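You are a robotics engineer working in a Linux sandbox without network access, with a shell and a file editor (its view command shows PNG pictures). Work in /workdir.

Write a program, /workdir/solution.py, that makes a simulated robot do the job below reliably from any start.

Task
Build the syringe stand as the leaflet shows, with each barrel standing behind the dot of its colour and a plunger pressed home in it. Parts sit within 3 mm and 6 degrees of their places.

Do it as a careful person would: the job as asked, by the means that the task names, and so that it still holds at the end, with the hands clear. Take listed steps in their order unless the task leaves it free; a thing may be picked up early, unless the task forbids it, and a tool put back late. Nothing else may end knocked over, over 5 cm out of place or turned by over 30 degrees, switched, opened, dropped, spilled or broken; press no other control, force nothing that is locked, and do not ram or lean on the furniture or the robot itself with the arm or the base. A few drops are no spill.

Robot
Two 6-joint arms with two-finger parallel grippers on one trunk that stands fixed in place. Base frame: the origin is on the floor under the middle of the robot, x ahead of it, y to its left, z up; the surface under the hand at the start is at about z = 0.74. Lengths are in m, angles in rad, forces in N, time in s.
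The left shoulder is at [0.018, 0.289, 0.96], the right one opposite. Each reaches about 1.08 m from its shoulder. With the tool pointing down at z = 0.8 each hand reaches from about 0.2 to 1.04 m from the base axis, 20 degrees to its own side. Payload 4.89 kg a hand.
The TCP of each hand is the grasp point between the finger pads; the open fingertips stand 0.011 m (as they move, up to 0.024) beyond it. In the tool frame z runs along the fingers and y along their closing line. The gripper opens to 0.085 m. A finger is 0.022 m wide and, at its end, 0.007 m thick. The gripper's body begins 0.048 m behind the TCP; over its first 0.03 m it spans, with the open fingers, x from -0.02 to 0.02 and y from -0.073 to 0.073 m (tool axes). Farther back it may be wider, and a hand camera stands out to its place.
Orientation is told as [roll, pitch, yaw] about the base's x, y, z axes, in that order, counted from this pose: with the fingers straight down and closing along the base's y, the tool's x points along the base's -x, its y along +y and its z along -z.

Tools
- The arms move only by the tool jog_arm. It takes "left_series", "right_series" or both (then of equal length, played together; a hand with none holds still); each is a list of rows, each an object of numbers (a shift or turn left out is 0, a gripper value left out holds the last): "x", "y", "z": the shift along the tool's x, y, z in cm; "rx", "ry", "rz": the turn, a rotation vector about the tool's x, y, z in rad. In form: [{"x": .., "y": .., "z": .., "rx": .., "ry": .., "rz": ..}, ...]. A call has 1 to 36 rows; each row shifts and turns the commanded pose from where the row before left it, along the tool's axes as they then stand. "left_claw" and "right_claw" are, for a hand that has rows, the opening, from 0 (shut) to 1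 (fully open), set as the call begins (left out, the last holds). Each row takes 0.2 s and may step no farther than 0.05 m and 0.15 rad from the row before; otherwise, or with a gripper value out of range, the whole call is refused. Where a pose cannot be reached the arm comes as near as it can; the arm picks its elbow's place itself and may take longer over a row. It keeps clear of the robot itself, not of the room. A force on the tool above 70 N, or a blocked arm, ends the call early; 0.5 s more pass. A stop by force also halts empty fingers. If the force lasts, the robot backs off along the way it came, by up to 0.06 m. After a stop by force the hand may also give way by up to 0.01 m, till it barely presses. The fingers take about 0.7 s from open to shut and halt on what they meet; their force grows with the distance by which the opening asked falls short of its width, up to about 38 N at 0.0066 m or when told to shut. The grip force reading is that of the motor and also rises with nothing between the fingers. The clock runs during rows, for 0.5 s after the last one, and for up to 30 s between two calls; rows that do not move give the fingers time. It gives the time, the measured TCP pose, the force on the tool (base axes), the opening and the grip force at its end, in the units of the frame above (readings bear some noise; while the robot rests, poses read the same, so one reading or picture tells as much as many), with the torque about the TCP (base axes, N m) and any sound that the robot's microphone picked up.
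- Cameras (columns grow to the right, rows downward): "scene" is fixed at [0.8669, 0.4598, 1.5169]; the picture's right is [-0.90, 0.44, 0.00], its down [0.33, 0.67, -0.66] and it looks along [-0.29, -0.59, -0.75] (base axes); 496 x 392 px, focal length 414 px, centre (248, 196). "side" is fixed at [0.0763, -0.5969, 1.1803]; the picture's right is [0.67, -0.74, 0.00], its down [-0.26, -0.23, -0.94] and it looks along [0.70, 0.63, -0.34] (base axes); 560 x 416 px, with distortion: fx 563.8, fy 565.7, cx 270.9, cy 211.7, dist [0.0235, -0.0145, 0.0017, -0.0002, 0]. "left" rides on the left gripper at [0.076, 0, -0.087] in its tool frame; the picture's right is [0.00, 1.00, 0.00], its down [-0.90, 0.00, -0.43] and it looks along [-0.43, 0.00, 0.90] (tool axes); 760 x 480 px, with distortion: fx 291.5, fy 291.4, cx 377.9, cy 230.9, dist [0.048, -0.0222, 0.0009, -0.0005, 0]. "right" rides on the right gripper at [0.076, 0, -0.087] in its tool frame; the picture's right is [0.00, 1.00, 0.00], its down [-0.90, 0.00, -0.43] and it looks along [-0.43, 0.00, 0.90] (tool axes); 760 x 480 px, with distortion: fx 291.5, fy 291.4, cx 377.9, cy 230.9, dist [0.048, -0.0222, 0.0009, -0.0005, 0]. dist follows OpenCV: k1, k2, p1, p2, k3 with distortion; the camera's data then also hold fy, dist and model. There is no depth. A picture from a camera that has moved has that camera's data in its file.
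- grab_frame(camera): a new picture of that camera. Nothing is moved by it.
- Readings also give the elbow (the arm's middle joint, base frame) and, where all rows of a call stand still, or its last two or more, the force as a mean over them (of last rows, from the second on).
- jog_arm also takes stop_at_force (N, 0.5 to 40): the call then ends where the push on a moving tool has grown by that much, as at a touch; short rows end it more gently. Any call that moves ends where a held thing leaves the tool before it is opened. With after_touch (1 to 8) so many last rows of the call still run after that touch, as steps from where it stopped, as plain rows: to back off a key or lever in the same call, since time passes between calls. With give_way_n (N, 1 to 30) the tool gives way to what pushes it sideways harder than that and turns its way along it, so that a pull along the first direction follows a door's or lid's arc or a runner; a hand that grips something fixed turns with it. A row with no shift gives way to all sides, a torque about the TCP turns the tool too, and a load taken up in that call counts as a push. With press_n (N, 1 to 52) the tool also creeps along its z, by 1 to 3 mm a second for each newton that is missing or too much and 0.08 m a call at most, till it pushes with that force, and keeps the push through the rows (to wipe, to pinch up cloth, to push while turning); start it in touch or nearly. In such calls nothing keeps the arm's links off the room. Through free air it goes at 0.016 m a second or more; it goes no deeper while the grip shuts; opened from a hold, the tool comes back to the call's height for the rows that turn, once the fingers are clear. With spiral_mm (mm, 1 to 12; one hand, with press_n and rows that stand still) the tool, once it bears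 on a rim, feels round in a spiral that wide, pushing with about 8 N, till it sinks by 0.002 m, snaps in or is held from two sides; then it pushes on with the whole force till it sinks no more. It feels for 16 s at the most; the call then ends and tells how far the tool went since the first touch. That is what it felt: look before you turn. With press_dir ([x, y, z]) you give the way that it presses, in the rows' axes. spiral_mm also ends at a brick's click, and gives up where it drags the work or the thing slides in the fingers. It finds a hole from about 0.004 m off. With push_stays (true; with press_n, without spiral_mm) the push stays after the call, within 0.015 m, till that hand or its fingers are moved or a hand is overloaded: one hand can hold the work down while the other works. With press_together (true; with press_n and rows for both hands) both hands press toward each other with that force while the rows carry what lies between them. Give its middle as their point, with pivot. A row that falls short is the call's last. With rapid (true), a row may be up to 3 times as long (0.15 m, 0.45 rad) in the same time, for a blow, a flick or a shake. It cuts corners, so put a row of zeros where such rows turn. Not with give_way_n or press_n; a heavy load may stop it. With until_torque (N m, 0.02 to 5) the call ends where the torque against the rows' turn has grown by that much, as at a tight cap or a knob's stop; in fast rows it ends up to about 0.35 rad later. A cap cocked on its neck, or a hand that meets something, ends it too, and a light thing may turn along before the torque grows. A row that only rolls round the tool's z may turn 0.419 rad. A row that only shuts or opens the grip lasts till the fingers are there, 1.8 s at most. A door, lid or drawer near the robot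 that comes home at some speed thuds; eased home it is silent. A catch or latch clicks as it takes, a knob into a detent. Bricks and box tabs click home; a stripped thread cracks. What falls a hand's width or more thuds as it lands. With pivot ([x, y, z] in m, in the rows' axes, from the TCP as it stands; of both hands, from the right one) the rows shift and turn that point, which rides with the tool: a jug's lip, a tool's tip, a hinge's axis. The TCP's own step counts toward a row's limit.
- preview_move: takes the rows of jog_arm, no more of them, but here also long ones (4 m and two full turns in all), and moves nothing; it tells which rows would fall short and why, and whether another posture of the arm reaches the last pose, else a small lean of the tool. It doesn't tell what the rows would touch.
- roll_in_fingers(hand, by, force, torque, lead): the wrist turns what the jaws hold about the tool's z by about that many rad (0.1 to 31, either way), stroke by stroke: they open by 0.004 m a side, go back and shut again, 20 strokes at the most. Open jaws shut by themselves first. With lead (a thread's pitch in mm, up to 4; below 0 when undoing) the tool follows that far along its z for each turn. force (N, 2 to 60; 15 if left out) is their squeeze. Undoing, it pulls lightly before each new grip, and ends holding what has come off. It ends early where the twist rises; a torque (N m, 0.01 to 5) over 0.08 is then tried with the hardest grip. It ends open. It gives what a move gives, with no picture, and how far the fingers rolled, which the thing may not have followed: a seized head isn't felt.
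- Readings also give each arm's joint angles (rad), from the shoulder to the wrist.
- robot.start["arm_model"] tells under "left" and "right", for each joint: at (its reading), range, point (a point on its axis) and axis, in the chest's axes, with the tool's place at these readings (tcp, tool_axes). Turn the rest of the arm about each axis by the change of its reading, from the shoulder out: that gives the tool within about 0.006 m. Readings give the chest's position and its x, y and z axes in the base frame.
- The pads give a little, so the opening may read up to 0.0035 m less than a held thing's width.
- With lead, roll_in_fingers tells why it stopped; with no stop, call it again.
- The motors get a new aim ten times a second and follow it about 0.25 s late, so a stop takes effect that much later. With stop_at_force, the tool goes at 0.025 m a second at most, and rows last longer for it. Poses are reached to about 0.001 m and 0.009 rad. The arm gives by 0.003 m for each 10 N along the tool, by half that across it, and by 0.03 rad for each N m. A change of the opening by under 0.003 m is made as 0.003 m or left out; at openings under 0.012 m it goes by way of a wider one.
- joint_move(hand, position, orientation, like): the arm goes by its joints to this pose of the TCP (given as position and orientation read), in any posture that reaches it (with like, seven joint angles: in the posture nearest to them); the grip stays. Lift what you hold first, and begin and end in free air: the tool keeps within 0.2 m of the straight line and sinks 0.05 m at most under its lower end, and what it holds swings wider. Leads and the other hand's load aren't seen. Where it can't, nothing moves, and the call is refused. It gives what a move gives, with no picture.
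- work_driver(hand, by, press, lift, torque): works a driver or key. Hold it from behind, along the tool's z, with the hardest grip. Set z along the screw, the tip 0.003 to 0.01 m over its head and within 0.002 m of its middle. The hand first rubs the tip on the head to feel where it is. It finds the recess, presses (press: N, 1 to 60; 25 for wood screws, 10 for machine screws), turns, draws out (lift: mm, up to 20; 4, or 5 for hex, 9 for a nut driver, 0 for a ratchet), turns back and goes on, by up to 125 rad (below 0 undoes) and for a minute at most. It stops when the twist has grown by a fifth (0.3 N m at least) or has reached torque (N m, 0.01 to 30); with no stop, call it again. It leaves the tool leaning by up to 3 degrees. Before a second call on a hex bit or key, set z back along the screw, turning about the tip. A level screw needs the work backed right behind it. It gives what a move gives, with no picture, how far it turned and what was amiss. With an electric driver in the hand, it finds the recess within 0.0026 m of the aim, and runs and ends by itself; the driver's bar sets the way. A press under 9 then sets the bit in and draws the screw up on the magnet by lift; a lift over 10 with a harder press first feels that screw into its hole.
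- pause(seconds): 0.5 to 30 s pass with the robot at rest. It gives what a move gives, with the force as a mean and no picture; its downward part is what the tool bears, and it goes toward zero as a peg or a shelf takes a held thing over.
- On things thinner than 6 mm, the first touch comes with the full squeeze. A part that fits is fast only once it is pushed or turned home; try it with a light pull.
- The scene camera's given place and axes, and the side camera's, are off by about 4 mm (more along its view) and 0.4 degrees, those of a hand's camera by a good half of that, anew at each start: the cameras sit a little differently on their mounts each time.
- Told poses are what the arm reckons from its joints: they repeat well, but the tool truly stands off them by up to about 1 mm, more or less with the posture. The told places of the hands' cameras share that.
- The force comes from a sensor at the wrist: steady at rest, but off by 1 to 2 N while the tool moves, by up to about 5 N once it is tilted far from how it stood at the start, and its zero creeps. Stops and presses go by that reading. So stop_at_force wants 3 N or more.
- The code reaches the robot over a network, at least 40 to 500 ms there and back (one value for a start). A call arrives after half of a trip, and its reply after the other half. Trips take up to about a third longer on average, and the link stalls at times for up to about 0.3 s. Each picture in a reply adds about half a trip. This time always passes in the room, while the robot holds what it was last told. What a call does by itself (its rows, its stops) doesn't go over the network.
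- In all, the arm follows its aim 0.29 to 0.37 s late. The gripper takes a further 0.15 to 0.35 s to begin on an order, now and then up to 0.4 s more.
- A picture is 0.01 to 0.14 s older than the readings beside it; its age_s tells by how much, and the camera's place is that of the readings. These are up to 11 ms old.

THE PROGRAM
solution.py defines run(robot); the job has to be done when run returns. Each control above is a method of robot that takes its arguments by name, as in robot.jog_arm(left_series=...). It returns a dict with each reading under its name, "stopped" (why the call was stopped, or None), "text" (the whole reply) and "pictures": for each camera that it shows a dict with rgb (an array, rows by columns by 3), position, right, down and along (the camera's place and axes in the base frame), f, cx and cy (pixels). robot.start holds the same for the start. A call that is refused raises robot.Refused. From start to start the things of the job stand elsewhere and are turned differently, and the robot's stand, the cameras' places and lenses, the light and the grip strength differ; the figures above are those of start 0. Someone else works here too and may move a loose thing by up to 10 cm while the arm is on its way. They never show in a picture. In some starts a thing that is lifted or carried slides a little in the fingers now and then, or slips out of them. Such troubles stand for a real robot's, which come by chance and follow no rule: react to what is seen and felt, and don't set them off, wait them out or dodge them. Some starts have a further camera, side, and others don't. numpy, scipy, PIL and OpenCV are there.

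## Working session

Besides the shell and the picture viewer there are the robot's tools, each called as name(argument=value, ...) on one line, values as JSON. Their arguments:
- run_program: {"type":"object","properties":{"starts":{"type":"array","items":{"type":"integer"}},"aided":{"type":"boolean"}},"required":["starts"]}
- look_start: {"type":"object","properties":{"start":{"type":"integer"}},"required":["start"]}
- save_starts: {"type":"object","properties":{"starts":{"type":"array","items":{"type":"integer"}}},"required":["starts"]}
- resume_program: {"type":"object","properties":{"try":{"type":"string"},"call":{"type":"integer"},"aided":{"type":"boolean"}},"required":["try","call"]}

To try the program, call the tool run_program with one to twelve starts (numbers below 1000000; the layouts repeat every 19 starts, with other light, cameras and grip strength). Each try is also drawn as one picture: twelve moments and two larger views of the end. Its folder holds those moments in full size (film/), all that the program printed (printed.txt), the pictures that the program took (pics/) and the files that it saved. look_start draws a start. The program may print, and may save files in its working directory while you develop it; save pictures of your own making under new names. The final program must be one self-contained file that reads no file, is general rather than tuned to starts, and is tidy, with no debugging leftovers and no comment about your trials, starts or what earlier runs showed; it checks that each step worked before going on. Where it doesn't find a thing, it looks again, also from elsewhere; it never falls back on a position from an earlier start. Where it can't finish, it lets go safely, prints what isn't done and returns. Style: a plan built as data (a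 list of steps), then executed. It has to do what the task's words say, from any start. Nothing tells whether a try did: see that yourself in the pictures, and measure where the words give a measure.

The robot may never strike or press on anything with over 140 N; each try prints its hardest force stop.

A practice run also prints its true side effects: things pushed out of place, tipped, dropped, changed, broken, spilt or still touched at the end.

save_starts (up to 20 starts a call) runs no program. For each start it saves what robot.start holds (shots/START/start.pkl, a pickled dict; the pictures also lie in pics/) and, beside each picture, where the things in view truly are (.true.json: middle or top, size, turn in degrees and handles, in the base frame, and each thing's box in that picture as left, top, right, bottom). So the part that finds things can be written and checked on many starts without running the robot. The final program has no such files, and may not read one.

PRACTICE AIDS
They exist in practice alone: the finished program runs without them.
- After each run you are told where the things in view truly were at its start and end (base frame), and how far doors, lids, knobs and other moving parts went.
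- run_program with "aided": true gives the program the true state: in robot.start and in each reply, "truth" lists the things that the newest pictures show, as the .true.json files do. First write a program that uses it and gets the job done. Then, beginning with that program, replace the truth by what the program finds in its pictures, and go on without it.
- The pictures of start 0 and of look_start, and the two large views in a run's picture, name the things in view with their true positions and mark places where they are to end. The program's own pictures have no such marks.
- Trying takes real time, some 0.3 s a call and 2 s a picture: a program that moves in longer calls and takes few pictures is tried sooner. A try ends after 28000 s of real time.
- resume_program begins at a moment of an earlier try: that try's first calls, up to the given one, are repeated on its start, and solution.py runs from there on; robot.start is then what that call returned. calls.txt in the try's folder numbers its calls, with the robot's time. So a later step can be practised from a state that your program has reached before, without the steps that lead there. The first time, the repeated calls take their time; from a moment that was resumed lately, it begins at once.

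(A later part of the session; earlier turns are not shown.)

```bash
cd /workdir; cat dev/src/70_workplace.py
```

```text
# -------------------------------------------------------------------------------- finding one's way

PARTS = ("post", "rail", "barrel", "plunger")
STILL_THERE = 0.52                  # the least merit of a thing that has stayed in its place
LYING_THERE = 0.42                  # the same for a part that has fallen, which may lie in shade
# Poses of the left hand, which the right one mirrors: position, tilt, heading.
PARKED = (((0.38, 0.36, 1.06), 0, 0), ((0.66, 0.42, 1.1), 0, -10), ((0.24, 0.42, 1.06), -10, 20))
OVERVIEWS = ((((0.46, 0.24, 1.13), 22, -8), ((0.62, 0.20, 1.13), 20, -25)),
             (((0.42, 0.38, 1.15), 28, -20), ((0.70, 0.30, 1.17), 10, -55)))
CALIBRATION = ((10, -10), (0, -70), (0, 60), (40, -25), (25, 20))
CLOSE_LOOKS = ((25, 25), (5, -45), (35, 75), (45, -5), (45, 40), (-15, 0), (15, -85), (0, 90))


def mirrored(hand, position, tilt, heading):
    return tool_pose(np.multiply(position, (1, hand.sign, 1)), (0, -tilt * DEG, hand.sign * heading * DEG))


def kit():
    """The things to be found, in groups: one that stands on the table, and what it bears."""
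    groups = [[Thing(kind, np.eye(4))] for kind in ("base", "block", "block", "rest", "leaflet")]
    for block in groups[1:3]:
        block += [Thing(kind, level(*place), block[0]) for kind, *place in BLOCK_SLOTS]
    groups[3].append(Thing("rail", level(0, 0, REST_HEIGHT), groups[3][0]))
    return groups


class Workplace:
    """The two hands, what is known of the things, and the ways to move among them and to look at them."""

    def __init__(self, robot):
        readings = dict(robot.start)
        self.hands = left, right = [Hand(robot, side, readings) for side in ("left", "right")]
        left.other, right.other = right, left
        self.things, self.lost, self.holes = [], [], {}
        self.base = self.area = None
        self.sides, self.anchor = (-0.65, 0.65), np.eye(4)

    @property
    def free_hands(self):
        return [hand for hand in self.hands if not hand.load]

    def all(self, *kinds):
        return [thing for thing in self.things if thing.kind in kinds]

    def group(self, thing):
        return [thing] + [other for other in self.things if other is not thing and other.rides_on(thing)]

    def room(self, *without, rods=(), slack=0.0):
        return Room([thing for thing in self.things if thing not in without], self.sides, rods, slack)

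    # ---------------------------------------------------------------------------- getting about

    def lifted_clear(self, hand, pose, extra=0.0):
        return raised(pose, max(0, CLEAR_HEIGHT + extra - hand_low(pose, hand.opening, hand.load_solids)))

    def route(self, hand, goal, other_at):
        """The corners of a free way to the goal, if there is one. Longer ways lead over the tops of the parts."""
        room = self.room(hand.load, rods=hand.other.rods(other_at))

        def gap(pose):
            spare, links = hand.arm.posture(pose)
            if spare <= 0.003:
                return -1
            return min(room.gap(pose, hand.opening, hand.load_solids), room.arm_gap(pose, links))

        def over(pose, extra, back):
            inward = (hand.arm.shoulder - pose[:3, 3]) * (1, 1, 0)
            return shifted(self.lifted_clear(hand, pose, extra), back * inward / np.linalg.norm(inward))

        def bowed(way, out):
            halfway = between(*way[:2], apart(*way[:2]) / 2 + 1e-4, 9)[0]
            return [way[0], shifted(halfway, (0, hand.sign * out, 0)), *way[1:]]

        ways = [[goal]] if apart(hand.aim, goal) < 0.03 else []
        ways += [[over(hand.aim, extra, back * (k & 1)), over(goal, extra, back * (k >> 1)), goal]
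                 for extra in (0, 0.05, 0.14) for back, k in ((0, 0), (0.04, 1), (0.04, 2), (0.04, 3), (0.12, 3))]
        ways += [bowed(way, out) for out in (0.06, 0.14) for way in ways[-15::5]]
        at_start, at_goal, best = gap(hand.aim), gap(goal), (-0.003, None)
        for way in ways if at_goal > 0 else ():
            worst = np.inf
            for pose in along([hand.aim] + way, 0.012, 0.1):
                needed = min(0.012, at_start + apart(pose, hand.aim) / 8, at_goal + apart(pose, goal) / 8)
                worst = min(worst, gap(pose) - needed)
                if worst < best[0]:
                    break
            if worst > -0.0005:
                return way
            best = max(best, (worst, way), key=rank)
        return best[1]

    def travel(self, hand, goal, last=-UP):
        """Takes the hand to the goal, gently where that lies among the parts. An idle hand in the way goes aside."""
        other, way = hand.other, self.route(hand, goal, hand.other.aim)
        for place in (mirrored(other, *pose) for pose in PARKED if not other.load):
            if way is None and (aside := self.route(other, place, hand.aim)) and (way := self.route(hand, goal, place)):
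                other.move(*aside)
        if way is None:
            raise Setback(f"there is no free way for the {hand.side} hand")
        if len(way) > 1 and way[-2][2, 3] > goal[2, 3] + 0.01 and self.lifted_clear(hand, goal)[2, 3] > goal[2, 3]:
            hand.move(*way[:-1])
            hand.move(goal, last=last, step=0.005, stop_at_force=7)
        else:
            hand.move(*way, last=last)

    def park(self, hand):
        self.travel(hand, mirrored(hand, *PARKED[0]))

    def vantage(self, hand, tool, point):
        """A pose, turned like the tool pose, at which the hand is clear of the parts and its camera sees the point."""
        pose, (_, pitch, heading) = self.lifted_clear(hand, tool, 0.007), tool_angles(tool)
        ahead, eye = np.array([np.cos(heading), np.sin(heading), 0]), (pose @ hand.mount)[:3, 3]
        back = np.clip((eye[2] - point[2]) * np.tan(min(7 * DEG - pitch, 70 * DEG)) - (point - eye) @ ahead, 0, 0.1)
        room, inward = self.room(hand.load), (hand.arm.shoulder - point) * (1, 1, 0)
        if hand.load and hand.load.kind == "rail":      # it would hide what lies right under it
            pose = shifted(pose, 0.075 * pose[:3, 1] * np.sign(pose[:3, 1] @ inward))
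        for inset, share, lift in itertools.product((0, 0.03, 0.06, 0.1, 0.15, 0.2), (1, 0.5, 0), (0, 0.06, 0.12)):
            goal = shifted(pose, inset * inward - share * back * ahead + lift * UP)
            gap, reach = room.margins(hand.arm, [(goal, 0.05 if hand.load else FULL_OPENING)], hand.load_solids)
            if gap > 0.01 and reach > 0.015:
                return goal
        return None

    def stand_off(self, hand, tool, point):
        goal = self.vantage(hand, tool, point)
        if goal is None:
            raise Setback(f"the {hand.side} hand has no place to look from")
        if hand.other.aim[2, 3] < 1.0 and not hand.other.load:
            self.park(hand.other)
        self.travel(hand, goal)

    # ---------------------------------------------------------------------------- looking round

    def overview(self, poses):
        views = []
        for pose, hand in itertools.product(poses, self.free_hands):
            self.travel(hand, mirrored(hand, *pose))
            views.append(hand.look())
        return views

    def survey(self):
        """Finds all things and reads their colours."""
        views = []
        for hand in self.hands:
            hand.move(raised(hand.aim, max(0, 1.08 - hand.aim[2, 3])), last=UP)
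        for poses in OVERVIEWS:
            self.things, missing = [], []
            views += self.overview(poses)
            self.area = table_top(views)
            spanned = GROUND[self.area > 0, 1]
            self.sides = spanned.min(initial=-0.54) - 0.08, spanned.max(initial=0.54) + 0.08
            for group in kit():
                found = search(views, group, self.things, self.area, (group[0].kind == "leaflet", 0))
                (self.things if found else missing).extend(group)
            if not missing:
                break
        if any(thing.kind != "leaflet" for thing in missing):
            raise Setback(f"the {missing[0].name} was not found")
        self.base, barrels = self.things[0], self.all("barrel")
        hues = np.array([[shows(views, barrel, self.things, colour) for colour in COLOURS] for barrel in barrels])
        for barrel, colour in zip(barrels, best_match(hues)[0]):
            barrel.colour = colour
        close, places = [], []
        for hand in self.hands:
            close += self.calibrate(hand)
            places.append(self.base.pose[:3, 3])
        agreed = np.r_[np.mean(places, axis=0)[:2], TABLE]
        self.base.place = frame(agreed, self.base.pose[:3, :3])
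        for hand, place in zip(self.hands, places):
            hand.correct(agreed - place)
        colours, worst = best_match(dot_colours(close, self.base, self.things))
        if worst < 0.3:
            raise Setback("the dots on the base could not be read")
        self.holes = dict(zip(colours, BARREL_HOLES))
        for thing in self.all("block", "rest", "leaflet"):
            fit(views, self.group(thing), self.things, thing.pose, on_table(4, 1))

    def calibrate(self, hand):
        """Finds how the camera sits on the hand, from pictures of the base taken from several sides."""
        views, middle = [], carry(self.base.pose, SLAB * UP)
        for tilt, heading in CALIBRATION:
            self.stand_off(hand, mirrored(hand, middle * (1, hand.sign, 1), tilt, heading), middle)
            views.append(hand.look())
        hand.mount_error = np.eye(4)
        fit(views, [self.base], self.things, self.base.pose, on_table(6, 2))
        fit(views, [self.base], self.things, self.base.pose, on_table(3, 1), calibrate=True)
        still = on_table(0.3, 0.1) / 3
        if min(fit([view], [self.base], self.things, self.base.pose, still, strict=True) for view in views) < 0.35:
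            hand.mount_error = np.eye(4)
            raise Setback("the base did not stay where it was")
        return views

    def close_views(self, point, past=()):
        """Pictures of a spot from two sides, as far as they can be had, taken by the nearer free hand. Sides from which
        the spot shows past the given things come first."""
        hand = min(self.free_hands, key=lambda hand: -hand.sign * point[1])
        tools, views = [mirrored(hand, point * (1, hand.sign, 1), *slant) for slant in CLOSE_LOOKS], []
        goals = [(tool, goal) for tool in tools if (goal := self.vantage(hand, tool, point)) is not None]

        def hidden(option):
            eye, spots = (option[1] @ hand.mount)[:3, 3], point + grid((-0.015, 0, 0.015), (-0.015, 0, 0.015), [0])
            return np.sum(first_hit(eye, spots - eye, solids_of(past)) < 1) // 3

        for tool, _ in sorted(goals, key=hidden)[:2]:
            self.stand_off(hand, tool, point)
            if hand.opening < 0.07:
                hand.jaws(FULL_OPENING)
            views.append(hand.look())
        return views

    def measure(self, views, thing, spread, pivot=None, turns=(0,)):
        """Measures anew where a thing is; tells whether the pictures show it about where it was. While the fit is poor,
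        it is tried with the thing turned about its axis."""
        place, pivot = thing.place, frame(thing.middle) if pivot is None else pivot
        group, found = [member for member in self.group(thing) if not member.in_barrel], [(STILL_THERE, place)]
        for turn in turns:
            thing.place = place @ level(0, 0, 0, turn * DEG)
            merit = fit(views, group, self.things, pivot, spread) * shows(views, thing, self.things) ** 0.25
            found.append((merit - 0.06 * bool(turn), thing.place))
            if merit > 0.75:
                break
        merit, thing.place = max(found, key=rank)
        return merit > STILL_THERE

    def measure_standing(self, views, part):
        """The same for a part in a block or in the stand, with the play that it has there. One that is found within
        the measuring error of its seat's height is counted as sitting right down."""
        if part.in_barrel:
            return covers_bore(views, part, self.things)
        lean, turn = (0.4 if part.kind == "rail" else 1.5) * DEG, {"barrel": 7, "rail": 0.5}.get(part.kind, 0) * DEG
        spread = np.array([0.0007, 0.0007, 0.002 if part.holder is self.base else 0.0005, lean, lean, turn])
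        pivot = part.pose @ frame(min(0.03, LENGTH[part.kind] / 2) * UP)
        found = self.measure(views, part, spread, pivot, (0, 30, -30, 60, -60, 90) if part.kind == "barrel" else (0,))
        x, y, z = part.place[:3, 3]
        if part.holder is self.base and z < SEATED[part.kind] + 0.003:
            part.place = frame((x, y, SEATED[part.kind]), part.place[:3, :3])
            if part.kind == "rail" and lean_of(part.place) < 1.5 * DEG:
                part.place = level(x, y, SEATED["rail"], yaw_of(part.place))
        return found

    def track(self, views, thing, spread=None):
        if not (self.measure_standing(views, thing) if spread is None else self.measure(views, thing, spread)):
            if thing.kind in PARTS:
                self.lose(thing)
            raise Setback(f"the {thing.name} is not where it was")

    # ---------------------------------------------------------------------------- finding again

    def lose(self, part):
        self.things.remove(part)
        self.lost.append(part)

    def take_stock(self):
        """Looks for what has been moved or dropped; if need be from other places too, and behind base and blocks."""
        views = []
        for poses in OVERVIEWS:
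            views += self.overview(poses)
            missing = [thing for thing in self.all("base", "block", "leaflet") if not self.find_again(views, thing)]
            for part in list(self.lost):
                self.seek(views, part)
            if not self.lost and all(thing.kind == "leaflet" for thing in missing):
                return
        for stand in self.all("base", "block"):
            behind = np.array([max(carry(stand.pose, skin(stand.kind))[:, 0]) + 0.015, stand.middle[1], TABLE + 0.01])
            if self.lost and (views := self.close_views(behind, past=self.things)):
                for part in list(self.lost):
                    self.seek(views, part)

    def find_again(self, views, thing):
        """Measures a thing on the table, or searches round its place. If it shows only without the parts that stood in
        it, those count as lost."""
        group, facing = self.group(thing), thing.pose[:2, 1]
        others, near = [other for other in self.things if other not in group], self.area * within(0.2, thing.middle)
        if self.measure(views, thing, on_table(4, 1.5)) or search(views, group, others, near, facing):
            return True
        if len(group) == 1 or not search(views, [thing], others, near, facing):
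            return False
        for part in group[1:]:
            self.lose(part)
        return True

    def seek(self, views, part):
        """Looks for a lost part where it last stood, then wherever its colour shows."""
        self.lost.remove(part)
        self.things.append(part)
        found = False
        try:
            found = self.find_standing(views, part) or self.find_loose(views, part)
        finally:
            if not found:
                self.lose(part)

    def find_standing(self, views, part):
        if part.stand:
            part.stands.insert(0, (part.holder, part.place))
        for part.holder, part.place in part.stands:
            close = part.stand and shows(views, part, self.things) > 0.25 and self.close_views(part.middle)
            if close and self.measure(close, part.stand, on_table(3, 1)) and self.measure_standing(close, part):
                return True
        part.put(part.pose, None)
        return False

    def open_table(self):
        """The cells of the map that the hands reach, but for the table's rim and the leaflet's foot plate."""
        in_reach = np.maximum(*(within(1.06, hand.arm.shoulder) for hand in self.hands))
        area = cv2.erode(self.area, np.ones((13, 13))) * in_reach
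        for leaflet in self.all("leaflet"):
            local = (GROUND - leaflet.pose[:2, 3]) @ leaflet.pose[:2, :2]
            area[(np.abs(local[..., 0]) < 0.235) & (local[..., 1] > 0)] = 0
        return area

    def find_loose(self, views, part):
        known, area = [thing for thing in self.things if thing is not part], self.open_table()
        found = [(LYING_THERE, part.place)]
        for _ in range(2):
            for contrast, spot, _ in sorted(likely_lines(views, part, known, area), key=rank, reverse=True):
                wanted = contrast > 0.15 and (area * within(0.01, spot)).any() and max(map(rank, found)) < 0.62
                if wanted and len(close := self.close_views(spot, past=known)) == 2:
                    for _, middle, direction in likely_lines(close, part, known, within(0.04, spot)):
                        found.append(fit_loose(close, part, self.things, middle, direction))
                area = area * (1 - within(0.035, spot))
        merit, part.place = max(found, key=rank)
        return merit > LYING_THERE

    # ---------------------------------------------------------------------------- two views

    def watch(self, hand, tool, seat):
        """Takes the idle hand to where its camera sees the seat from the side while this hand works there."""
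        watcher, point = hand.other, np.r_[seat[:2, 3], TABLE + 0.11]
        swept = (hand.aim, tool, raised(tool, 0.09), self.lifted_clear(hand, tool))
        room = self.room(hand.load, rods=[rod for pose in swept for rod in hand.rods(pose)])
        in_way = solids_of(self.things, but=hand.load) + hand.solids(raised(tool, 0.06))
        sights = [carry(seat, grid([0], [0], spaced(0.04, 0.16, 0.01))),
                  carry(self.base.pose, patches("base") + 0.002 * UP)]

        def cost(pose, least=0.02):
            eye, gaze = (pose @ watcher.mount)[:3, 3], backed(pose, -0.1)[:3, 3] - pose[:3, 3]
            gap, reach = room.margins(watcher.arm, [(pose, FULL_OPENING)])
            if gap < least or reach < least or turn_between(pose, watching(watcher, point, point - eye)) > 9 * DEG:
                return np.inf
            hidden = sum(np.mean(first_hit(eye, points - eye, in_way) < 1) for points in sights)
            in_line = np.cos(np.arctan2(gaze[1], gaze[0]) - tool_angles(tool)[2]) ** 2
            return 1.5 * in_line + hidden + 4 * np.linalg.norm(point - eye)

        options = [watching(watcher, point, distance * tool_pose((0, 0, 0), (0, -slant * DEG, heading * DEG))[:3, 2])
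                   for distance in (0.33, 0.39, 0.47) for slant in (50, 38) for heading in range(-150, 151, 15)]
        staying = cost(watcher.aim) - 0.3
        for price, pose in sorted(((cost(pose), pose) for pose in options), key=rank):
            if price >= staying:
                break
            if way := self.route(watcher, pose, hand.aim):
                watcher.move(*way)
                break
        if np.isinf(cost(watcher.aim, 0.015)):
            raise Setback(f"the {watcher.side} hand has no place to watch from")
        if watcher.opening < 0.07:
            watcher.jaws(FULL_OPENING)

    def first_views(self, hand):
        """The watcher measures the base. The arms disagree a little, so its picture is then anchored on as much of the
        stand as the working hand sees."""
        own, side = hand.look(), hand.other.look()
        self.track([side], self.base, on_table(4, 1.5))
        watched = self.base.pose
        self.measure([own], self.base, on_table(1.5, 0.4))
        self.anchor = side.correction = self.base.pose @ inverse(watched)
        return [own, side]

    def views(self, hand):
        """New pictures from both hands, the watcher's anchored as before."""
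        own, side = hand.look(), hand.other.look()
        side.correction = self.anchor
        self.track([own, side], self.base, on_table(1.5, 0.5))
        return [own, side]

    def measure_load(self, hand, views):
        """Measures how the part lies between the fingers; it may have slid there or swung round the grip."""
        part, held, found = hand.load, hand.load.pose, []
        across, axis = hand.pose[:3, 1], held[:3, 2]
        pivot = frame(backed(hand.pose, -0.012)[:3, 3],
                      Rotation.align_vectors([axis, across], [UP, (0, 1, 0)], (10, 1))[0].as_matrix())
        spread = np.array([0.002, 0.001, 0.003, 0.5 * DEG, 3 * DEG, (0.5 if part.kind == "rail" else 1.5) * DEG])
        near = [(0, 0), (0.005, 0), (0, -7), (0, 7)]
        far = [(0.002, swing * side) for swing in range(14, 64, 7) for side in (-1, 1)]
        if part.kind == "post":                         # held at its middle, it only slides
            spread[4], near, far = 0.7 * DEG, near[:2], [(0.01, 0), (0.015, 0), (0.02, 0)]
        for guesses in (near, far):
            for slide, swing in guesses:
                part.put(pivot @ nudge([0, 0, -slide, 0, swing * DEG, 0]) @ inverse(pivot) @ held, hand)
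                fit(views, [part], self.things, pivot, spread * (2, 1, 2, 1, 1, 1))
                quality = fit(views, [part], self.things, pivot, spread / 2, strict=True)
                possible = part.pose[2, 3] > TABLE + SEATED[part.kind] - 0.005
                merit = possible * quality ** 2 * shows(views, part, self.things) ** 0.5
                found.append((merit * (1 if slide or swing else 1.1), part.place))
            merit, part.place = max(found, key=rank)
            if merit > 0.66:
                break
        if merit < 0.2:
            part.put(held, hand)
            raise Setback(f"the {part.name} cannot be made out in the hand")
        hand.middle = (part.place[:3, 3] + part.place[:3, 2] * carry(inverse(part.pose), pivot[:3, 3])[2])[1]


def watching(hand, point, sight):
    """The tool pose at which the hand's camera sees the point along the line of sight, well clear of the fingers."""
    slant, heading = np.arctan2(np.hypot(*sight[:2]), -sight[2]), np.arctan2(sight[1], sight[0])
    tool = tool_pose((0, 0, 0), (0, 10 * DEG - slant, heading))
    return shifted(tool, point - sight - (tool @ hand.mount)[:3, 3])
```

```bash
cd /workdir; cat dev/src/80_job.py; cat dev/src/90_plan.py
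```

```text
# -------------------------------------------------------------------------------- the skills

SQUARE = 3 * DEG                    # how far a flange may be turned from the line of the rail
PRESS_FORCES = (14, 24, 38)         # tried in turn until the plunger snaps
GIVE = 0.00045                      # of the arm, for each newton, with some to spare
PRESS_POINT = (0.010, 0, 0.0235)    # the edge of the shut fingertips, in the tool frame


@dataclass(eq=False)
class Step:
    """Something to do with a part whose seat lies so far along the base, once some other steps are done."""
    action: str
    part: Thing
    hole: float = 0.0
    after: tuple = ()
    done: bool = False
    setbacks: int = 0

    @property
    def sort(self):
        return self.action, self.part.kind

    def __str__(self):
        return f"{self.action.replace('_', ' ')} the {self.part.name}"


class Builder(Workplace):
    """What the hands can do with the parts. Each action checks its result and raises Setback if that is amiss."""

    def __init__(self, robot):
        super().__init__(robot)
        self.chance = np.random.default_rng(0)

    def whim(self, step):
        """A random cost, so that a step that has failed is tried in another way."""
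        return self.chance.uniform(0, 0.4 * step.setbacks)

    def seat(self, step):
        return self.base.pose @ level(step.hole, HOLE_ROW, SEATED[step.part.kind])

    def mate(self, step):
        """The part that this one goes into: the rail for a barrel, a barrel for a plunger."""
        return step.after[0].part if step.part.kind in ("barrel", "plunger") else None

    def mouth(self, step):
        """The seat, shifted by the play that the rail or the barrel has taken."""
        seat, mate = self.seat(step), self.mate(step)
        if mate is None:
            return seat
        if mate.kind == "barrel":
            offset = carry(mate.pose, LENGTH["barrel"] * UP) - seat[:3, 3]
        else:
            offset = min(carry(mate.pose, grid(BARREL_HOLES, [0], [0])) - seat[:3, 3], key=np.linalg.norm) / 2
        return shifted(seat, offset * (1, 1, 0))

    def settled(self, step, pose):
        """The holder and the place of the part when it is built in at this pose. A plunger follows its barrel."""
        if step.part.kind == "plunger":
            return self.mate(step), frame((SEATED["plunger"] - SEATED["barrel"]) * UP)
        return self.base, inverse(self.base.pose) @ pose

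    def offset(self, step):
        """How far the part is beside its place, and how far over it."""
        offset = step.part.middle - carry(self.seat(step), LENGTH[step.part.kind] / 2 * UP)
        return np.hypot(*offset[:2]), offset[2]

    def sits(self, step):
        """Whether the part is in its place; a plunger may still stand high."""
        beside, over = self.offset(step)
        tilt = (1.5 if step.part.kind == "rail" else 4) * DEG
        return beside < 0.0035 and (over < 0.003 or step.part.kind == "plunger") and lean_of(step.part.pose) < tilt

    def skew(self, part):
        return wrap(yaw_of(part.pose) - yaw_of(self.base.pose), np.pi)

    # ---------------------------------------------------------------------------- taking and leaving

    def take_hold(self, hand, part, grip, width):
        """Looks at the part from above and from close by, and shuts the fingers on it."""
        stand = part.stand or part
        self.stand_off(hand, part.pose @ grip, np.r_[part.middle[:2], min(part.middle[2], TABLE + SLAB)])
        hand.jaws(width + JAW_PLAY[part.kind])
        views = [hand.look()]
        self.track(views, stand, on_table(4, 1.5 if stand.kind not in RODS else 5))
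        self.travel(hand, backed(part.pose @ grip, APPROACH), last=(part.pose @ grip)[:3, 2])
        views.append(hand.look())
        latest = views[1:] if part.stand or in_sight(views[1], part, self.things) else views
        self.track(latest, stand, on_table(1, 0.3 if stand.kind not in RODS else 2))
        if stand is not part:
            self.track(views, part)
        tool = part.pose @ grip @ frame((0, -hand.middle, 0))
        touched = hand.feel(backed(tool, APPROACH - 0.005), tool, force=8)
        blocked = touched and apart(hand.pose, tool) > (0.004 if part.stand else 0.007)
        if not blocked:
            hand.jaws(0)
        if blocked or abs(hand.opening - width) > 0.004:
            if hand.opening < 0.004:
                part.put(part.pose, None)
            hand.jaws(width + JAW_PLAY[part.kind])
            hand.move(backed(tool, APPROACH), last=-tool[:3, 2], step=0.01)
            self.lose(part)
            trouble = "met something on their way to" if blocked else "did not close on"
            raise Setback(f"the fingers {trouble} the {part.name}")

    def fetch(self, hand, part, grip):
        self.take_hold(hand, part, grip, GRIP_WIDTH[part.kind])
        out = part.pose[:3, 2] if lean_of(part.pose) < 30 * DEG else UP
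        depth = (ENTRY if part.stand is self.base else DRAW_OUT)[part.kind]
        slide = self.room(part).slide_out(part)
        part.stands = [(part.holder, part.place)] if part.stand else []
        part.put(part.pose, hand)
        hand.load = part
        if slide.any():
            hand.feel(raised(hand.aim, 0.002), shifted(hand.aim, slide + 0.002 * UP), force=8)
        hand.move(shifted(hand.aim, (depth + 0.01) * out), last=out, step=0.015)

    def release(self, hand, pose, holder, way):
        part, hand.load = hand.load, None
        hand.jaws(GRIP_WIDTH[part.kind] + 0.7 * JAW_PLAY[part.kind])
        part.put(pose, holder)
        hand.move(*way, last=-hand.aim[:3, 2], step=0.006)

    def lay_down(self, hand, step):
        """Lays the part on a free spot of the table, from where it can be taken up in a better way."""
        part, room = hand.load, self.room(hand.load)
        length = part.place[:3, 0 if part.kind == "rail" else 2]
        spots = GROUND[::20, ::20][cv2.erode(self.area, np.ones((61, 61)), borderValue=0)[::20, ::20] > 0]
        options = []
        for spot, heading in itertools.product(spots, range(-120, 121, 30)):
            tool = tool_pose((*spot, 0), (0, np.arctan(length[2] / length[0]), heading * DEG))
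            tool = raised(tool, TABLE + 0.003 - hand_low(tool, hand.opening, hand.load_solids))
            free = box_gap(room.points * (1, 1, 0) + TABLE * UP, placed_solids(part.kind, tool @ part.place))
            if free > 0.03 and hand.arm.posture(tool)[0] > 0.03:
                cost = heading_cost(hand.arm, tool, part.kind) + 2 * apart(tool, hand.aim) - 15 * min(free, 0.1)
                cost += 4 * max(0.7, np.linalg.norm(tool[:3, 3] - hand.arm.shoulder))
                options.append((cost + self.whim(step), tool))
        tools = [tool for _, tool in sorted(options, key=rank)[:40]
                 if np.isfinite(risk(*room.margins(hand.arm, [(tool, 0.03), (raised(tool, 0.04), 0.03)])))]
        if not tools:
            raise Setback(f"there is no place for the {part.name} on the table")

        def lying(tool):
            return Thing(part.kind, raised(tool @ part.place, TABLE - lowest(tool @ part.place, SOLIDS[part.kind])))

        handy = (tool for tool in tools[:12] if choose_grip(self.hands, room, lying(tool), self.seat(step))[0])
        tool = next(handy, tools[0])
        self.travel(hand, raised(tool, 0.01))
        hand.feel(raised(tool, -0.008), force=3, step=0.002)
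        part.stands = []
        self.release(hand, lying(tool).pose, None, [backed(raised(hand.aim, 0.002), APPROACH)])
        self.look_after(part)

    def push_free(self, step):
        """Pushes a part that no grip fits round toward more room, with the shut fingertips."""
        part = step.part
        hand, tool, stroke = choose_push(self.hands, self.room(part, slack=0.0015), part, lambda: self.whim(step))
        if part.stand or hand is None:
            self.lose(part)
            raise Setback(f"no grip on the {part.name} has room")
        middle = part.middle
        self.stand_off(hand, tool, middle)
        self.track([hand.look()], part, on_table(3, 3))
        hand.jaws(0)
        tool = shifted(tool, (part.middle - middle) * (1, 1, 0))
        self.travel(hand, tool)
        hand.feel(shifted(tool, stroke), force=3)
        part.put(shifted(part.pose, hand.aim[:3, 3] - tool[:3, 3]), None)
        hand.move(shifted(hand.aim, 0.03 * UP - 0.003 * stroke / np.linalg.norm(stroke)), last=UP, step=0.01)
        self.look_after(part)

    def look_after(self, part):
        """Finds a part that has just been left lying."""
        self.lose(part)
        if views := self.close_views(part.middle):
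            self.seek(views, part)

    # ---------------------------------------------------------------------------- building in

    def build_in(self, step):
        part = step.part
        if part.holder not in self.hands and part not in self.lost and (part.in_barrel or self.sits(step)):
            part.holder, part.place = self.settled(step, part.pose)
            return
        if any(other is not part and apart(other.pose, self.seat(step)) < 0.01 for other in self.all(part.kind)):
            raise Setback(f"another {part.kind} stands in the place")
        hand = self.pick_up(step)
        self.bring(hand, step)
        for misses in range(4):
            self.line_up(hand, step)
            if self.insert(hand, step, misses):
                return self.let_go(hand, step)
            hand.move(raised(hand.aim, ENTRY[part.kind] + HOVER - self.offset(step)[1]), last=UP, step=0.015)
            self.measure_load(hand, self.views(hand))
        raise Setback(f"the {part.name} does not go in")

    def pick_up(self, step):
        """Gets the part into a hand, held so that it can be built in."""
        part = step.part
        for hand in self.hands:
            if hand.load is part and step.setbacks % 3 and self.seated_tool(hand, step, required=False) is not None:
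                return hand
            if hand.load:
                self.lay_down(hand, step)
        for _ in range(4):
            if part in self.lost:
                raise Setback(f"the {part.name} cannot be found")
            hand, grip = self.grip_for(step, self.seat(step))
            if hand:
                self.fetch(hand, part, grip)
                return hand
            hand, grip = self.grip_for(step, None)
            if hand:
                self.fetch(hand, part, grip)
                self.lay_down(hand, step)
            else:
                self.push_free(step)
        raise Setback(f"no grip on the {part.name} has room")

    def grip_for(self, step, seat):
        """A hand and a grip for the part, if need be with scant room. A loose post or rail is alike both ways up."""
        part = step.part
        places = [part.place]
        if part.kind in ("post", "rail") and not part.holder:
            places.append(part.place @ nudge([0, 0, LENGTH[part.kind], np.pi, 0, 0]))
        for slack, part.place in itertools.product((0, 0.0015), places):
            hand, grip = choose_grip(self.hands, self.room(part, slack=slack), part, seat, lambda: self.whim(step))
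            if hand:
                break
        return hand, grip

    def seated_tool(self, hand, step, required=True):
        """The tool pose at which the part, held as it is, would sit in its place."""
        grip, mouth = inverse(hand.load.place), self.mouth(step)
        cost, turn = placing_risk(hand.arm, self.room(hand.load, slack=0.003), hand.load.kind, mouth, grip)
        if np.isfinite(cost):
            return mouth @ level(0, 0, 0, turn) @ grip
        if required:
            raise Setback(f"the {hand.load.name} cannot be built in as it is held")

    def bring(self, hand, step):
        tool = self.seated_tool(hand, step)
        for hole in BARREL_HOLES if step.part.kind == "barrel" else [step.hole]:
            in_hole = shifted(tool @ step.part.place, (hole - step.hole) * self.base.pose[:3, 0])
            step.part.stands.append(self.settled(step, in_hole))
        self.stand_off(hand, tool, np.r_[self.seat(step)[:2, 3], TABLE + SLAB])
        self.watch(hand, tool, self.seat(step))
        views = self.first_views(hand)
        if self.mate(step):
            self.track(views, self.mate(step))
        self.measure_load(hand, views)

    def line_up(self, hand, step):
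        """Holds the part upright just over its place, as both cameras see it."""
        for moves in range(4):
            hover = raised(self.seated_tool(hand, step), ENTRY[step.part.kind] + HOVER)
            if moves and apart(hover, hand.pose) < 0.003 and turn_between(hover, hand.pose) < 0.6 * (1 + moves) * DEG:
                return
            watching_from = hand.other.aim
            self.travel(hand, hover)
            if hand.other.aim is not watching_from:
                raise Setback("the watching hand had to make way")
            self.measure_load(hand, self.views(hand))

    def insert(self, hand, step, misses):
        """Lowers the part into its place; tells whether it went in far enough to be let go. A post and the rail are
        set right down; the others drop the last bit, since the fingers have no room lower down."""
        part, drops = hand.load, step.part.kind in ("barrel", "plunger")
        height = release_height(part.kind, inverse(part.place))
        aside = (self.mouth(step)[:3, 3] - carry(part.pose, 0.029 * (part.kind == "barrel") * UP)) * (1, 1, 0)
        goal = shifted(hand.aim, aside + (height - self.offset(step)[1] - 0.003 * (not drops)) * UP)
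        if not hand.feel(shifted(hand.aim, aside - 0.003 * UP), goal, force=4, step=0.0025) and drops:
            return True
        if self.offset(step)[1] > height + 0.003 and part.kind != "rail":
            hand.feel(goal, force=6 if drops else 11, step=0.0006)
        if self.offset(step)[1] > height + 0.003 and (part.kind == "post" or misses > 1):
            hand.feel_round(8 if part.kind == "post" else 4)
            if drops and (too_deep := height - self.offset(step)[1]) > 0:
                hand.feel(raised(hand.aim, too_deep), force=8)
        self.measure_load(hand, self.views(hand))
        beside, over = self.offset(step)
        return beside < 0.005 and over < height + (0.008 if drops else 0.003)

    def let_go(self, hand, step):
        part = hand.load
        turn = yaw_of(part.pose) - yaw_of(self.base.pose)
        holder, place = self.settled(step, self.mouth(step) @ level(0, 0, 0, turn))
        self.release(hand, holder.pose @ place, holder, way_out(part.kind, hand.aim))
        self.track(self.views(hand), part)
        if not (part.in_barrel or self.sits(step)):
            self.lose(part)
            raise Setback(f"the {part.name} does not sit right")

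    # ---------------------------------------------------------------------------- finishing

    def inspect(self, step):
        """Looks at the stand from above and measures the barrels and plungers in it."""
        views = self.close_views(carry(self.base.pose, (0, HOLE_ROW, 0.07)))
        if not views:
            raise Setback("no hand has a place to look from")
        self.track(views, self.base, on_table(4, 1.5))
        for part in self.all("barrel", "plunger"):
            if part.stand is self.base:
                self.track(views, part)

    def square(self, step):
        """Turns a barrel until its flange lies along the rail."""
        part = step.part
        if abs(self.skew(part)) < SQUARE:
            return
        room = self.room(*(thing for thing in self.all("barrel", "plunger") if apart(thing.pose, part.pose) < 0.04))
        options = []
        for hand, (cost, grip, width) in itertools.product(self.free_hands, turning_grips()):
            tools = [part.pose @ level(0, 0, 0, -share * self.skew(part)) @ grip for share in (0, 0.5, 1)]
            stations = [(backed(tool, back), width + JAW_PLAY["barrel"]) for tool in tools for back in (0, APPROACH)]
            stations.append((tools[0], width))
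            cost += heading_cost(hand.arm, tools[0], "rail") + risk(*room.margins(hand.arm, stations))
            options.append((cost + self.whim(step), hand, grip, width))
        cost, hand, grip, width = min(options, key=rank)
        if np.isinf(cost):
            raise Setback(f"no grip on the {part.name} has room")
        self.take_hold(hand, part, grip, width)
        turned = part.pose @ level(0, 0, 0, -self.skew(part))
        hand.feel(turned @ inverse(part.pose) @ hand.aim, force=8)
        hand.jaws(width + JAW_PLAY["barrel"])
        part.put(turned, self.base)
        hand.move(backed(hand.aim, APPROACH), last=-hand.aim[:3, 2], step=0.01)
        self.inspect(step)
        if abs(self.skew(part)) > SQUARE:
            raise Setback(f"the flange of the {part.name} is still askew")

    def press(self, step):
        """Presses a plunger home with the shut fingertips."""
        top, room = carry(step.part.pose, LENGTH["plunger"] * UP), self.room(step.part, step.after[0].after[0].part)
        options = []
        for hand, tilt, heading in itertools.product(self.free_hands, (30, 40, 20), range(-60, 61, 15)):
            tool = aimed(top, tilt * DEG, heading * DEG, 0) @ frame(np.negative(PRESS_POINT))
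            cost = abs(tilt - 30) / 30 + heading_cost(hand.arm, tool, "plunger")
            cost += 2 * abs(top[1] - hand.arm.shoulder[1])
            cost += risk(*room.margins(hand.arm, [(tool, 0.0), (raised(tool, 0.03), 0.0)]))
            options.append((cost + self.whim(step), hand, tool))
        _, hand, tool = min(options, key=rank)
        grip = inverse(step.part.pose) @ tool
        self.stand_off(hand, tool, np.r_[top[:2], TABLE + SLAB])
        views = [hand.look()]
        self.track(views, self.base, on_table(4, 1.5))
        self.track(views, step.part)
        hand.jaws(0)
        tool = step.part.pose @ grip @ frame((0, -hand.middle, 0))
        self.travel(hand, raised(tool, 0.0095))
        hand.sounds.clear()
        for force in PRESS_FORCES:
            firm = hand.feel(raised(tool, -0.002 - GIVE * force), force=force, step=0.001)
            if snapped := "snap" in "".join(hand.sounds):
                break
        over = carry(hand.pose, PRESS_POINT)[2] - self.seat(step)[2, 3] - LENGTH["plunger"]
        hand.move(raised(tool, 0.025), last=UP)
        if not (snapped or firm and over < 0.002 and step.setbacks):
            raise Setback("the plunger did not snap home")

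    # ---------------------------------------------------------------------------- setbacks

    def get_clear(self):
        """Lifts both hands from among the parts and takes them aside."""
        for hand in self.hands:
            if hand.load and not hand.holds_load:
                hand.load.put(hand.load.pose, None)
                self.lose(hand.load)
                hand.load = None
            if self.lifted_clear(hand, hand.aim)[2, 3] > hand.aim[2, 3] + 0.002:
                hand.follow(between(hand.aim, self.lifted_clear(hand, hand.aim), 0.015, 0.1))
        for hand in sorted(self.hands, key=lambda hand: hand.load is not None):
            self.park(hand)

    def recover(self):
        self.get_clear()
        self.take_stock()


# -------------------------------------------------------------------------------- the plan

MOST_SETBACKS = 8                   # at any one step
MOST_IN_ALL = 40


def make_plan(builder):
    """The steps in the leaflet's order. Parts that stand in front in their block are taken first."""
    def right_to_left(holes):
        return sorted(holes, key=lambda x: carry(builder.base.pose, (x, 0, 0))[1])

    posts = sorted(builder.all("post"), key=lambda post: post.pose[1, 3])
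    posts = [Step("build_in", post, hole) for post, hole in zip(posts, right_to_left(POST_HOLES))]
    rail = Step("build_in", builder.all("rail")[0], after=tuple(posts))
    barrels = sorted(builder.all("barrel"), key=lambda barrel: barrel.place[1, 3])
    barrels = [Step("build_in", barrel, builder.holes[barrel.colour], (rail,)) for barrel in barrels]
    barrel_at = {step.hole: step for step in barrels}
    plungers = sorted(builder.all("plunger"), key=lambda plunger: (plunger.holder.pose[1, 3], plunger.place[1, 3]))
    holes = np.array(right_to_left(BARREL_HOLES))[[1, 0, 2, 3]]
    plungers = [Step("build_in", plunger, hole, (barrel_at[hole],)) for plunger, hole in zip(plungers, holes)]
    presses = [Step("press", step.part, step.hole, (step,)) for step in plungers]

    def truing():
        squarings = [Step("square", step.part, step.hole, (step,)) for step in barrels]
        return [Step("inspect", builder.base, after=(rail,)), *squarings]

    return [*posts, rail, *barrels, *truing(), *plungers, *presses, *truing()]


def next_step(plan, hands):
    """The first step that can be done. Among its like, one whose part is in a hand or that failed less goes first."""
    ready = [step for step in plan
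             if not step.done and step.setbacks < MOST_SETBACKS and all(other.done for other in step.after)]
    alike = itertools.takewhile(lambda step: step.sort == ready[0].sort, ready)
    return min(alike, key=lambda step: (step.part.holder not in hands, step.setbacks // 2), default=None)


def reopen(plan, builder):
    """Steps whose part is out of its place have to be done again, and so has all that follows from them."""
    for step in plan:
        if step.action == "build_in" and (step.part in builder.lost or step.part.stand is not builder.base):
            step.done = False
        step.done &= all(other.done for other in step.after)


def attempt(what, action, *arguments):
    """Tells whether the action worked. A fit that breaks down on a useless picture is a setback like any other."""
    try:
        action(*arguments)
    except (Setback, ValueError) as setback:
        print(f"Setback while trying to {what}: {setback}.")
        return False
    return True


def execute(plan, builder):
    """Does the steps; after a setback it looks round and takes up whatever is not done."""
    while (step := next_step(plan, builder.hands)) and sum(step.setbacks for step in plan) < MOST_IN_ALL:
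        step.done = attempt(step, getattr(builder, step.action), step)
        if not step.done:
            step.setbacks += 1
            any(attempt("look round", builder.recover) for _ in range(3))
            reopen(plan, builder)
    for step in plan:
        if step.part.holder in builder.hands:
            attempt(f"lay down the {step.part.name}", builder.lay_down, step.part.holder, step)


def run(robot):
    builder = Builder(robot)
    if not any(attempt("find the parts", builder.survey) for _ in range(4)):
        print("Nothing is done: the parts were not found.")
        return
    plan = make_plan(builder)
    execute(plan, builder)
    attempt("take the hands away", builder.get_clear)
    undone = dict.fromkeys(str(step) for step in plan if not step.done)
    print("Not done: " + ", ".join(undone) + "." if undone else "The stand is built.")
```

```bash
cd /workdir; sed -n 225,289p runs/042_start3014/log.txt | cut -c1-200; ls runs/042_start3014 runs/042_start3014/pics | tail -60; tail -40 runs/042_start3014/calls.txt | cut -c1-150
```

```text
 746.8 294   bring
 750.5 295     watch 0.881 -0.134 1.084 r0 t40 h75
 750.5 297     track r base q 0.76 c 0.90 err   0.0   1.7  -0.6 dyaw -0.2  
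 750.5 297     track l base q 0.79 c 0.71 err  -0.1   1.4  -0.4 dyaw -0.1  
 750.5 297     track lr red barrel q 0.60 c 0.29 err  -0.7   1.3  -1.1 rel  -0.7  -0.1  -0.7 dyaw -0.1 lean 0.5/0 skew -1.1 
 750.5 297     load 60 q [0.76 0.86 0.74 0.86 0.73 0.91 0.74 0.85] moved 1.5 0.5 err  -0.5   1.1  -0.7 rel  -0.4  -0.3  -0.3 lean 0.7/1 op 0.0133 mid 1.0
 750.5 297   line_up
 759.4 301     track lr base q 0.77 c 0.92 err  -0.2   1.1  -0.3 dyaw -0.1  
 759.4 301     load 60 q [0.77 0.81 0.77 0.81 0.75 0.89 0.76 0.76] moved 0.5 0.3 err  -0.9   1.1  -0.2 rel  -0.7   0.0   0.2 lean 0.1/0 op 0.0133 mid 1.0
 768.8 302   insert True 0.913 0.090 0.891 r0 t44 h-10 height 30.4
 768.8 302   let_go
 773.5 306     track lr base q 0.77 c 0.81 err  -0.4   1.1  -0.0 dyaw -0.0  
 773.5 306     bore True
 773.5 306 == press the plunger 0.023
 783.5 309     track r base q 0.75 c 0.94 err  -0.2   1.3   0.1 dyaw -0.1  
 783.5 309     bore True
 792.3 312       *  snap [-0.2, 0.1, 14.1] [0.9281, -0.0044, 0.906]
 793.8 313 == press the plunger 0.069
 796.5 315     track r base q 0.75 c 0.95 err   0.1   1.5  -0.3 dyaw -0.1  
 796.5 315     bore True
 806.5 319       *  snap [-0.1, -0.7, 12.8] [0.9338, -0.0497, 0.906]
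 808.0 320 == press the plunger -0.023
 819.2 323     track l base q 0.77 c 0.94 err  -0.3   1.1  -0.2 dyaw -0.0  
 819.2 323     bore True
 829.6 327       *  snap [0.8, 1.2, 13.1] [0.9253, 0.043, 0.9066]
 831.2 328 == press the plunger -0.069
 833.8 330     track l base q 0.75 c 0.94 err  -0.4   1.6  -0.1 dyaw 0.0  
 833.8 330     bore True
 843.8 334       *  snap [1.2, 1.2, 11.8] [0.9176, 0.0902, 0.9066]
 845.4 335 == inspect the base 0.0
 855.9 340     track ll base q 0.81 c 0.96 err  -0.1   1.1  -0.4 dyaw -0.0  
 855.9 340     track ll red barrel q 0.88 c 0.88 err  -0.7   1.4  -0.6 rel  -0.6   0.3  -0.2 dyaw -1.1 lean 0.3/0 skew -2.0 
 855.9 340     track ll green barrel q 0.83 c 0.88 err   0.1  -0.2  -0.2 rel   0.2  -1.2   0.2 dyaw -0.7 lean 1.1/0 skew 2.3 
 855.9 340     bore True
 855.9 340     bore True
 855.9 340     track ll blue barrel q 0.95 c 0.86 err   0.2   1.2  -0.6 rel   0.3   0.1  -0.2 dyaw 2.0 lean 0.7/0 skew 1.1 
 855.9 340     track ll yellow barrel q 0.82 c 0.88 err  -0.9   0.5  -0.5 rel  -0.9  -0.6  -0.1 dyaw -1.4 lean 0.2/0 skew -3.4 
 855.9 340     bore True
 855.9 340     bore True
 855.9 340 == square the red barrel -0.069
 855.9 340 == square the blue barrel 0.069
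 855.9 340 == square the green barrel 0.023
 855.9 340 == square the yellow barrel -0.023
 855.9 340   fetch left 0.927 0.050 0.871 r0 t30 h-87 ahead 12.0
 863.4 343     track l base q 0.84 c 0.58 err   0.0   1.3   0.0 dyaw -0.1  
 865.2 345     track l base q 0.83 c 0.58 err  -0.2   1.3  -0.1 dyaw -0.1  
 865.2 345     track ll yellow barrel q 0.42 c 0.15 err  -1.0   0.7  -0.6 rel  -0.8  -0.6  -0.5 dyaw -1.5 lean 0.2/0 skew -3.4 MISSING
 865.2 345 !!!! track the yellow barrel is not where it was fits [0.09 0.42 0.15]
 865.2 345   recover
 875.6 349   take_stock
 878.8 351   recover
 883.7 353   take_stock
 886.9 355   recover
 891.8 357   take_stock
 895.0 359 == build in the yellow barrel -0.023
 895.0 359 !!!! build_in the yellow barrel cannot be found fits [0.09 0.42 0.15]
 895.0 359   recover
 899.9 361   take_stock
 903.0 363   recover
 907.9 365   take_stock
 911.1 367   recover
 916.0 369   take_stock
 919.2 371 CRASH RuntimeError('too many setbacks')
 919.2 374 VERDICT True po1.0 po0.5 ra0.1 ba0.9/-1 ba0.7/-2 ba1.0/3 ba0.8/-1 pl0.8 pl0.5 pl0.9 pl0.6
 919.2 374 cpu 153
317_right.json
317_right.png
320_left.json
320_left.png
321_right.json
321_right.png
325_left.json
325_left.png
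326_right.json
326_right.png
329_left.json
329_left.png
333_left.json
333_left.png
338_left.json
338_left.png
339_right.json
339_right.png
342_left.json
342_left.png
343_right.json
343_right.png
347_left.json
347_left.png
348_right.json
348_right.png
352_right.json
352_right.png
358_right.json
358_right.png
366_left.json
366_left.png
374_left.json
374_left.png
382_left.json
382_left.png
384_left.json
384_left.png
387_left.json
387_left.png
390_left.json
390_left.png
396_left.json
396_left.png
400_left.json
400_left.png
404_left.json
404_left.png
408_left.json
408_left.png
413_left.json
413_left.png
417_left.json
417_left.png
418_scene.json
418_scene.png
419_left.json
419_left.png
420_right.json
420_right.png
335 845.4 s jog_arm
336 848.8 s jog_arm
337 851.2 s jog_arm
338 851.2 s grab_frame
339 855.9 s jog_arm
340 856.0 s grab_frame
341 861.2 s jog_arm
342 863.4 s jog_arm
343 863.5 s grab_frame
344 865.2 s jog_arm
345 865.3 s grab_frame
346 867.1 s jog_arm
347 872.5 s jog_arm
348 874.1 s jog_arm
349 875.6 s jog_arm
350 878.8 s jog_arm
351 878.9 s grab_frame
352 882.1 s jog_arm
353 883.7 s jog_arm
354 886.9 s jog_arm
355 887.0 s grab_frame
356 890.2 s jog_arm
357 891.8 s jog_arm
358 895.0 s jog_arm
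359 895.1 s grab_frame
360 898.3 s jog_arm
361 899.9 s jog_arm
362 903.0 s jog_arm
363 903.1 s grab_frame
364 906.4 s jog_arm
365 907.9 s jog_arm
366 911.1 s jog_arm
367 911.2 s grab_frame
368 914.5 s jog_arm
369 916.0 s jog_arm
370 919.2 s jog_arm
371 919.3 s grab_frame
372 919.5 s grab_frame
373 919.7 s grab_frame
374 919.8 s grab_frame
```

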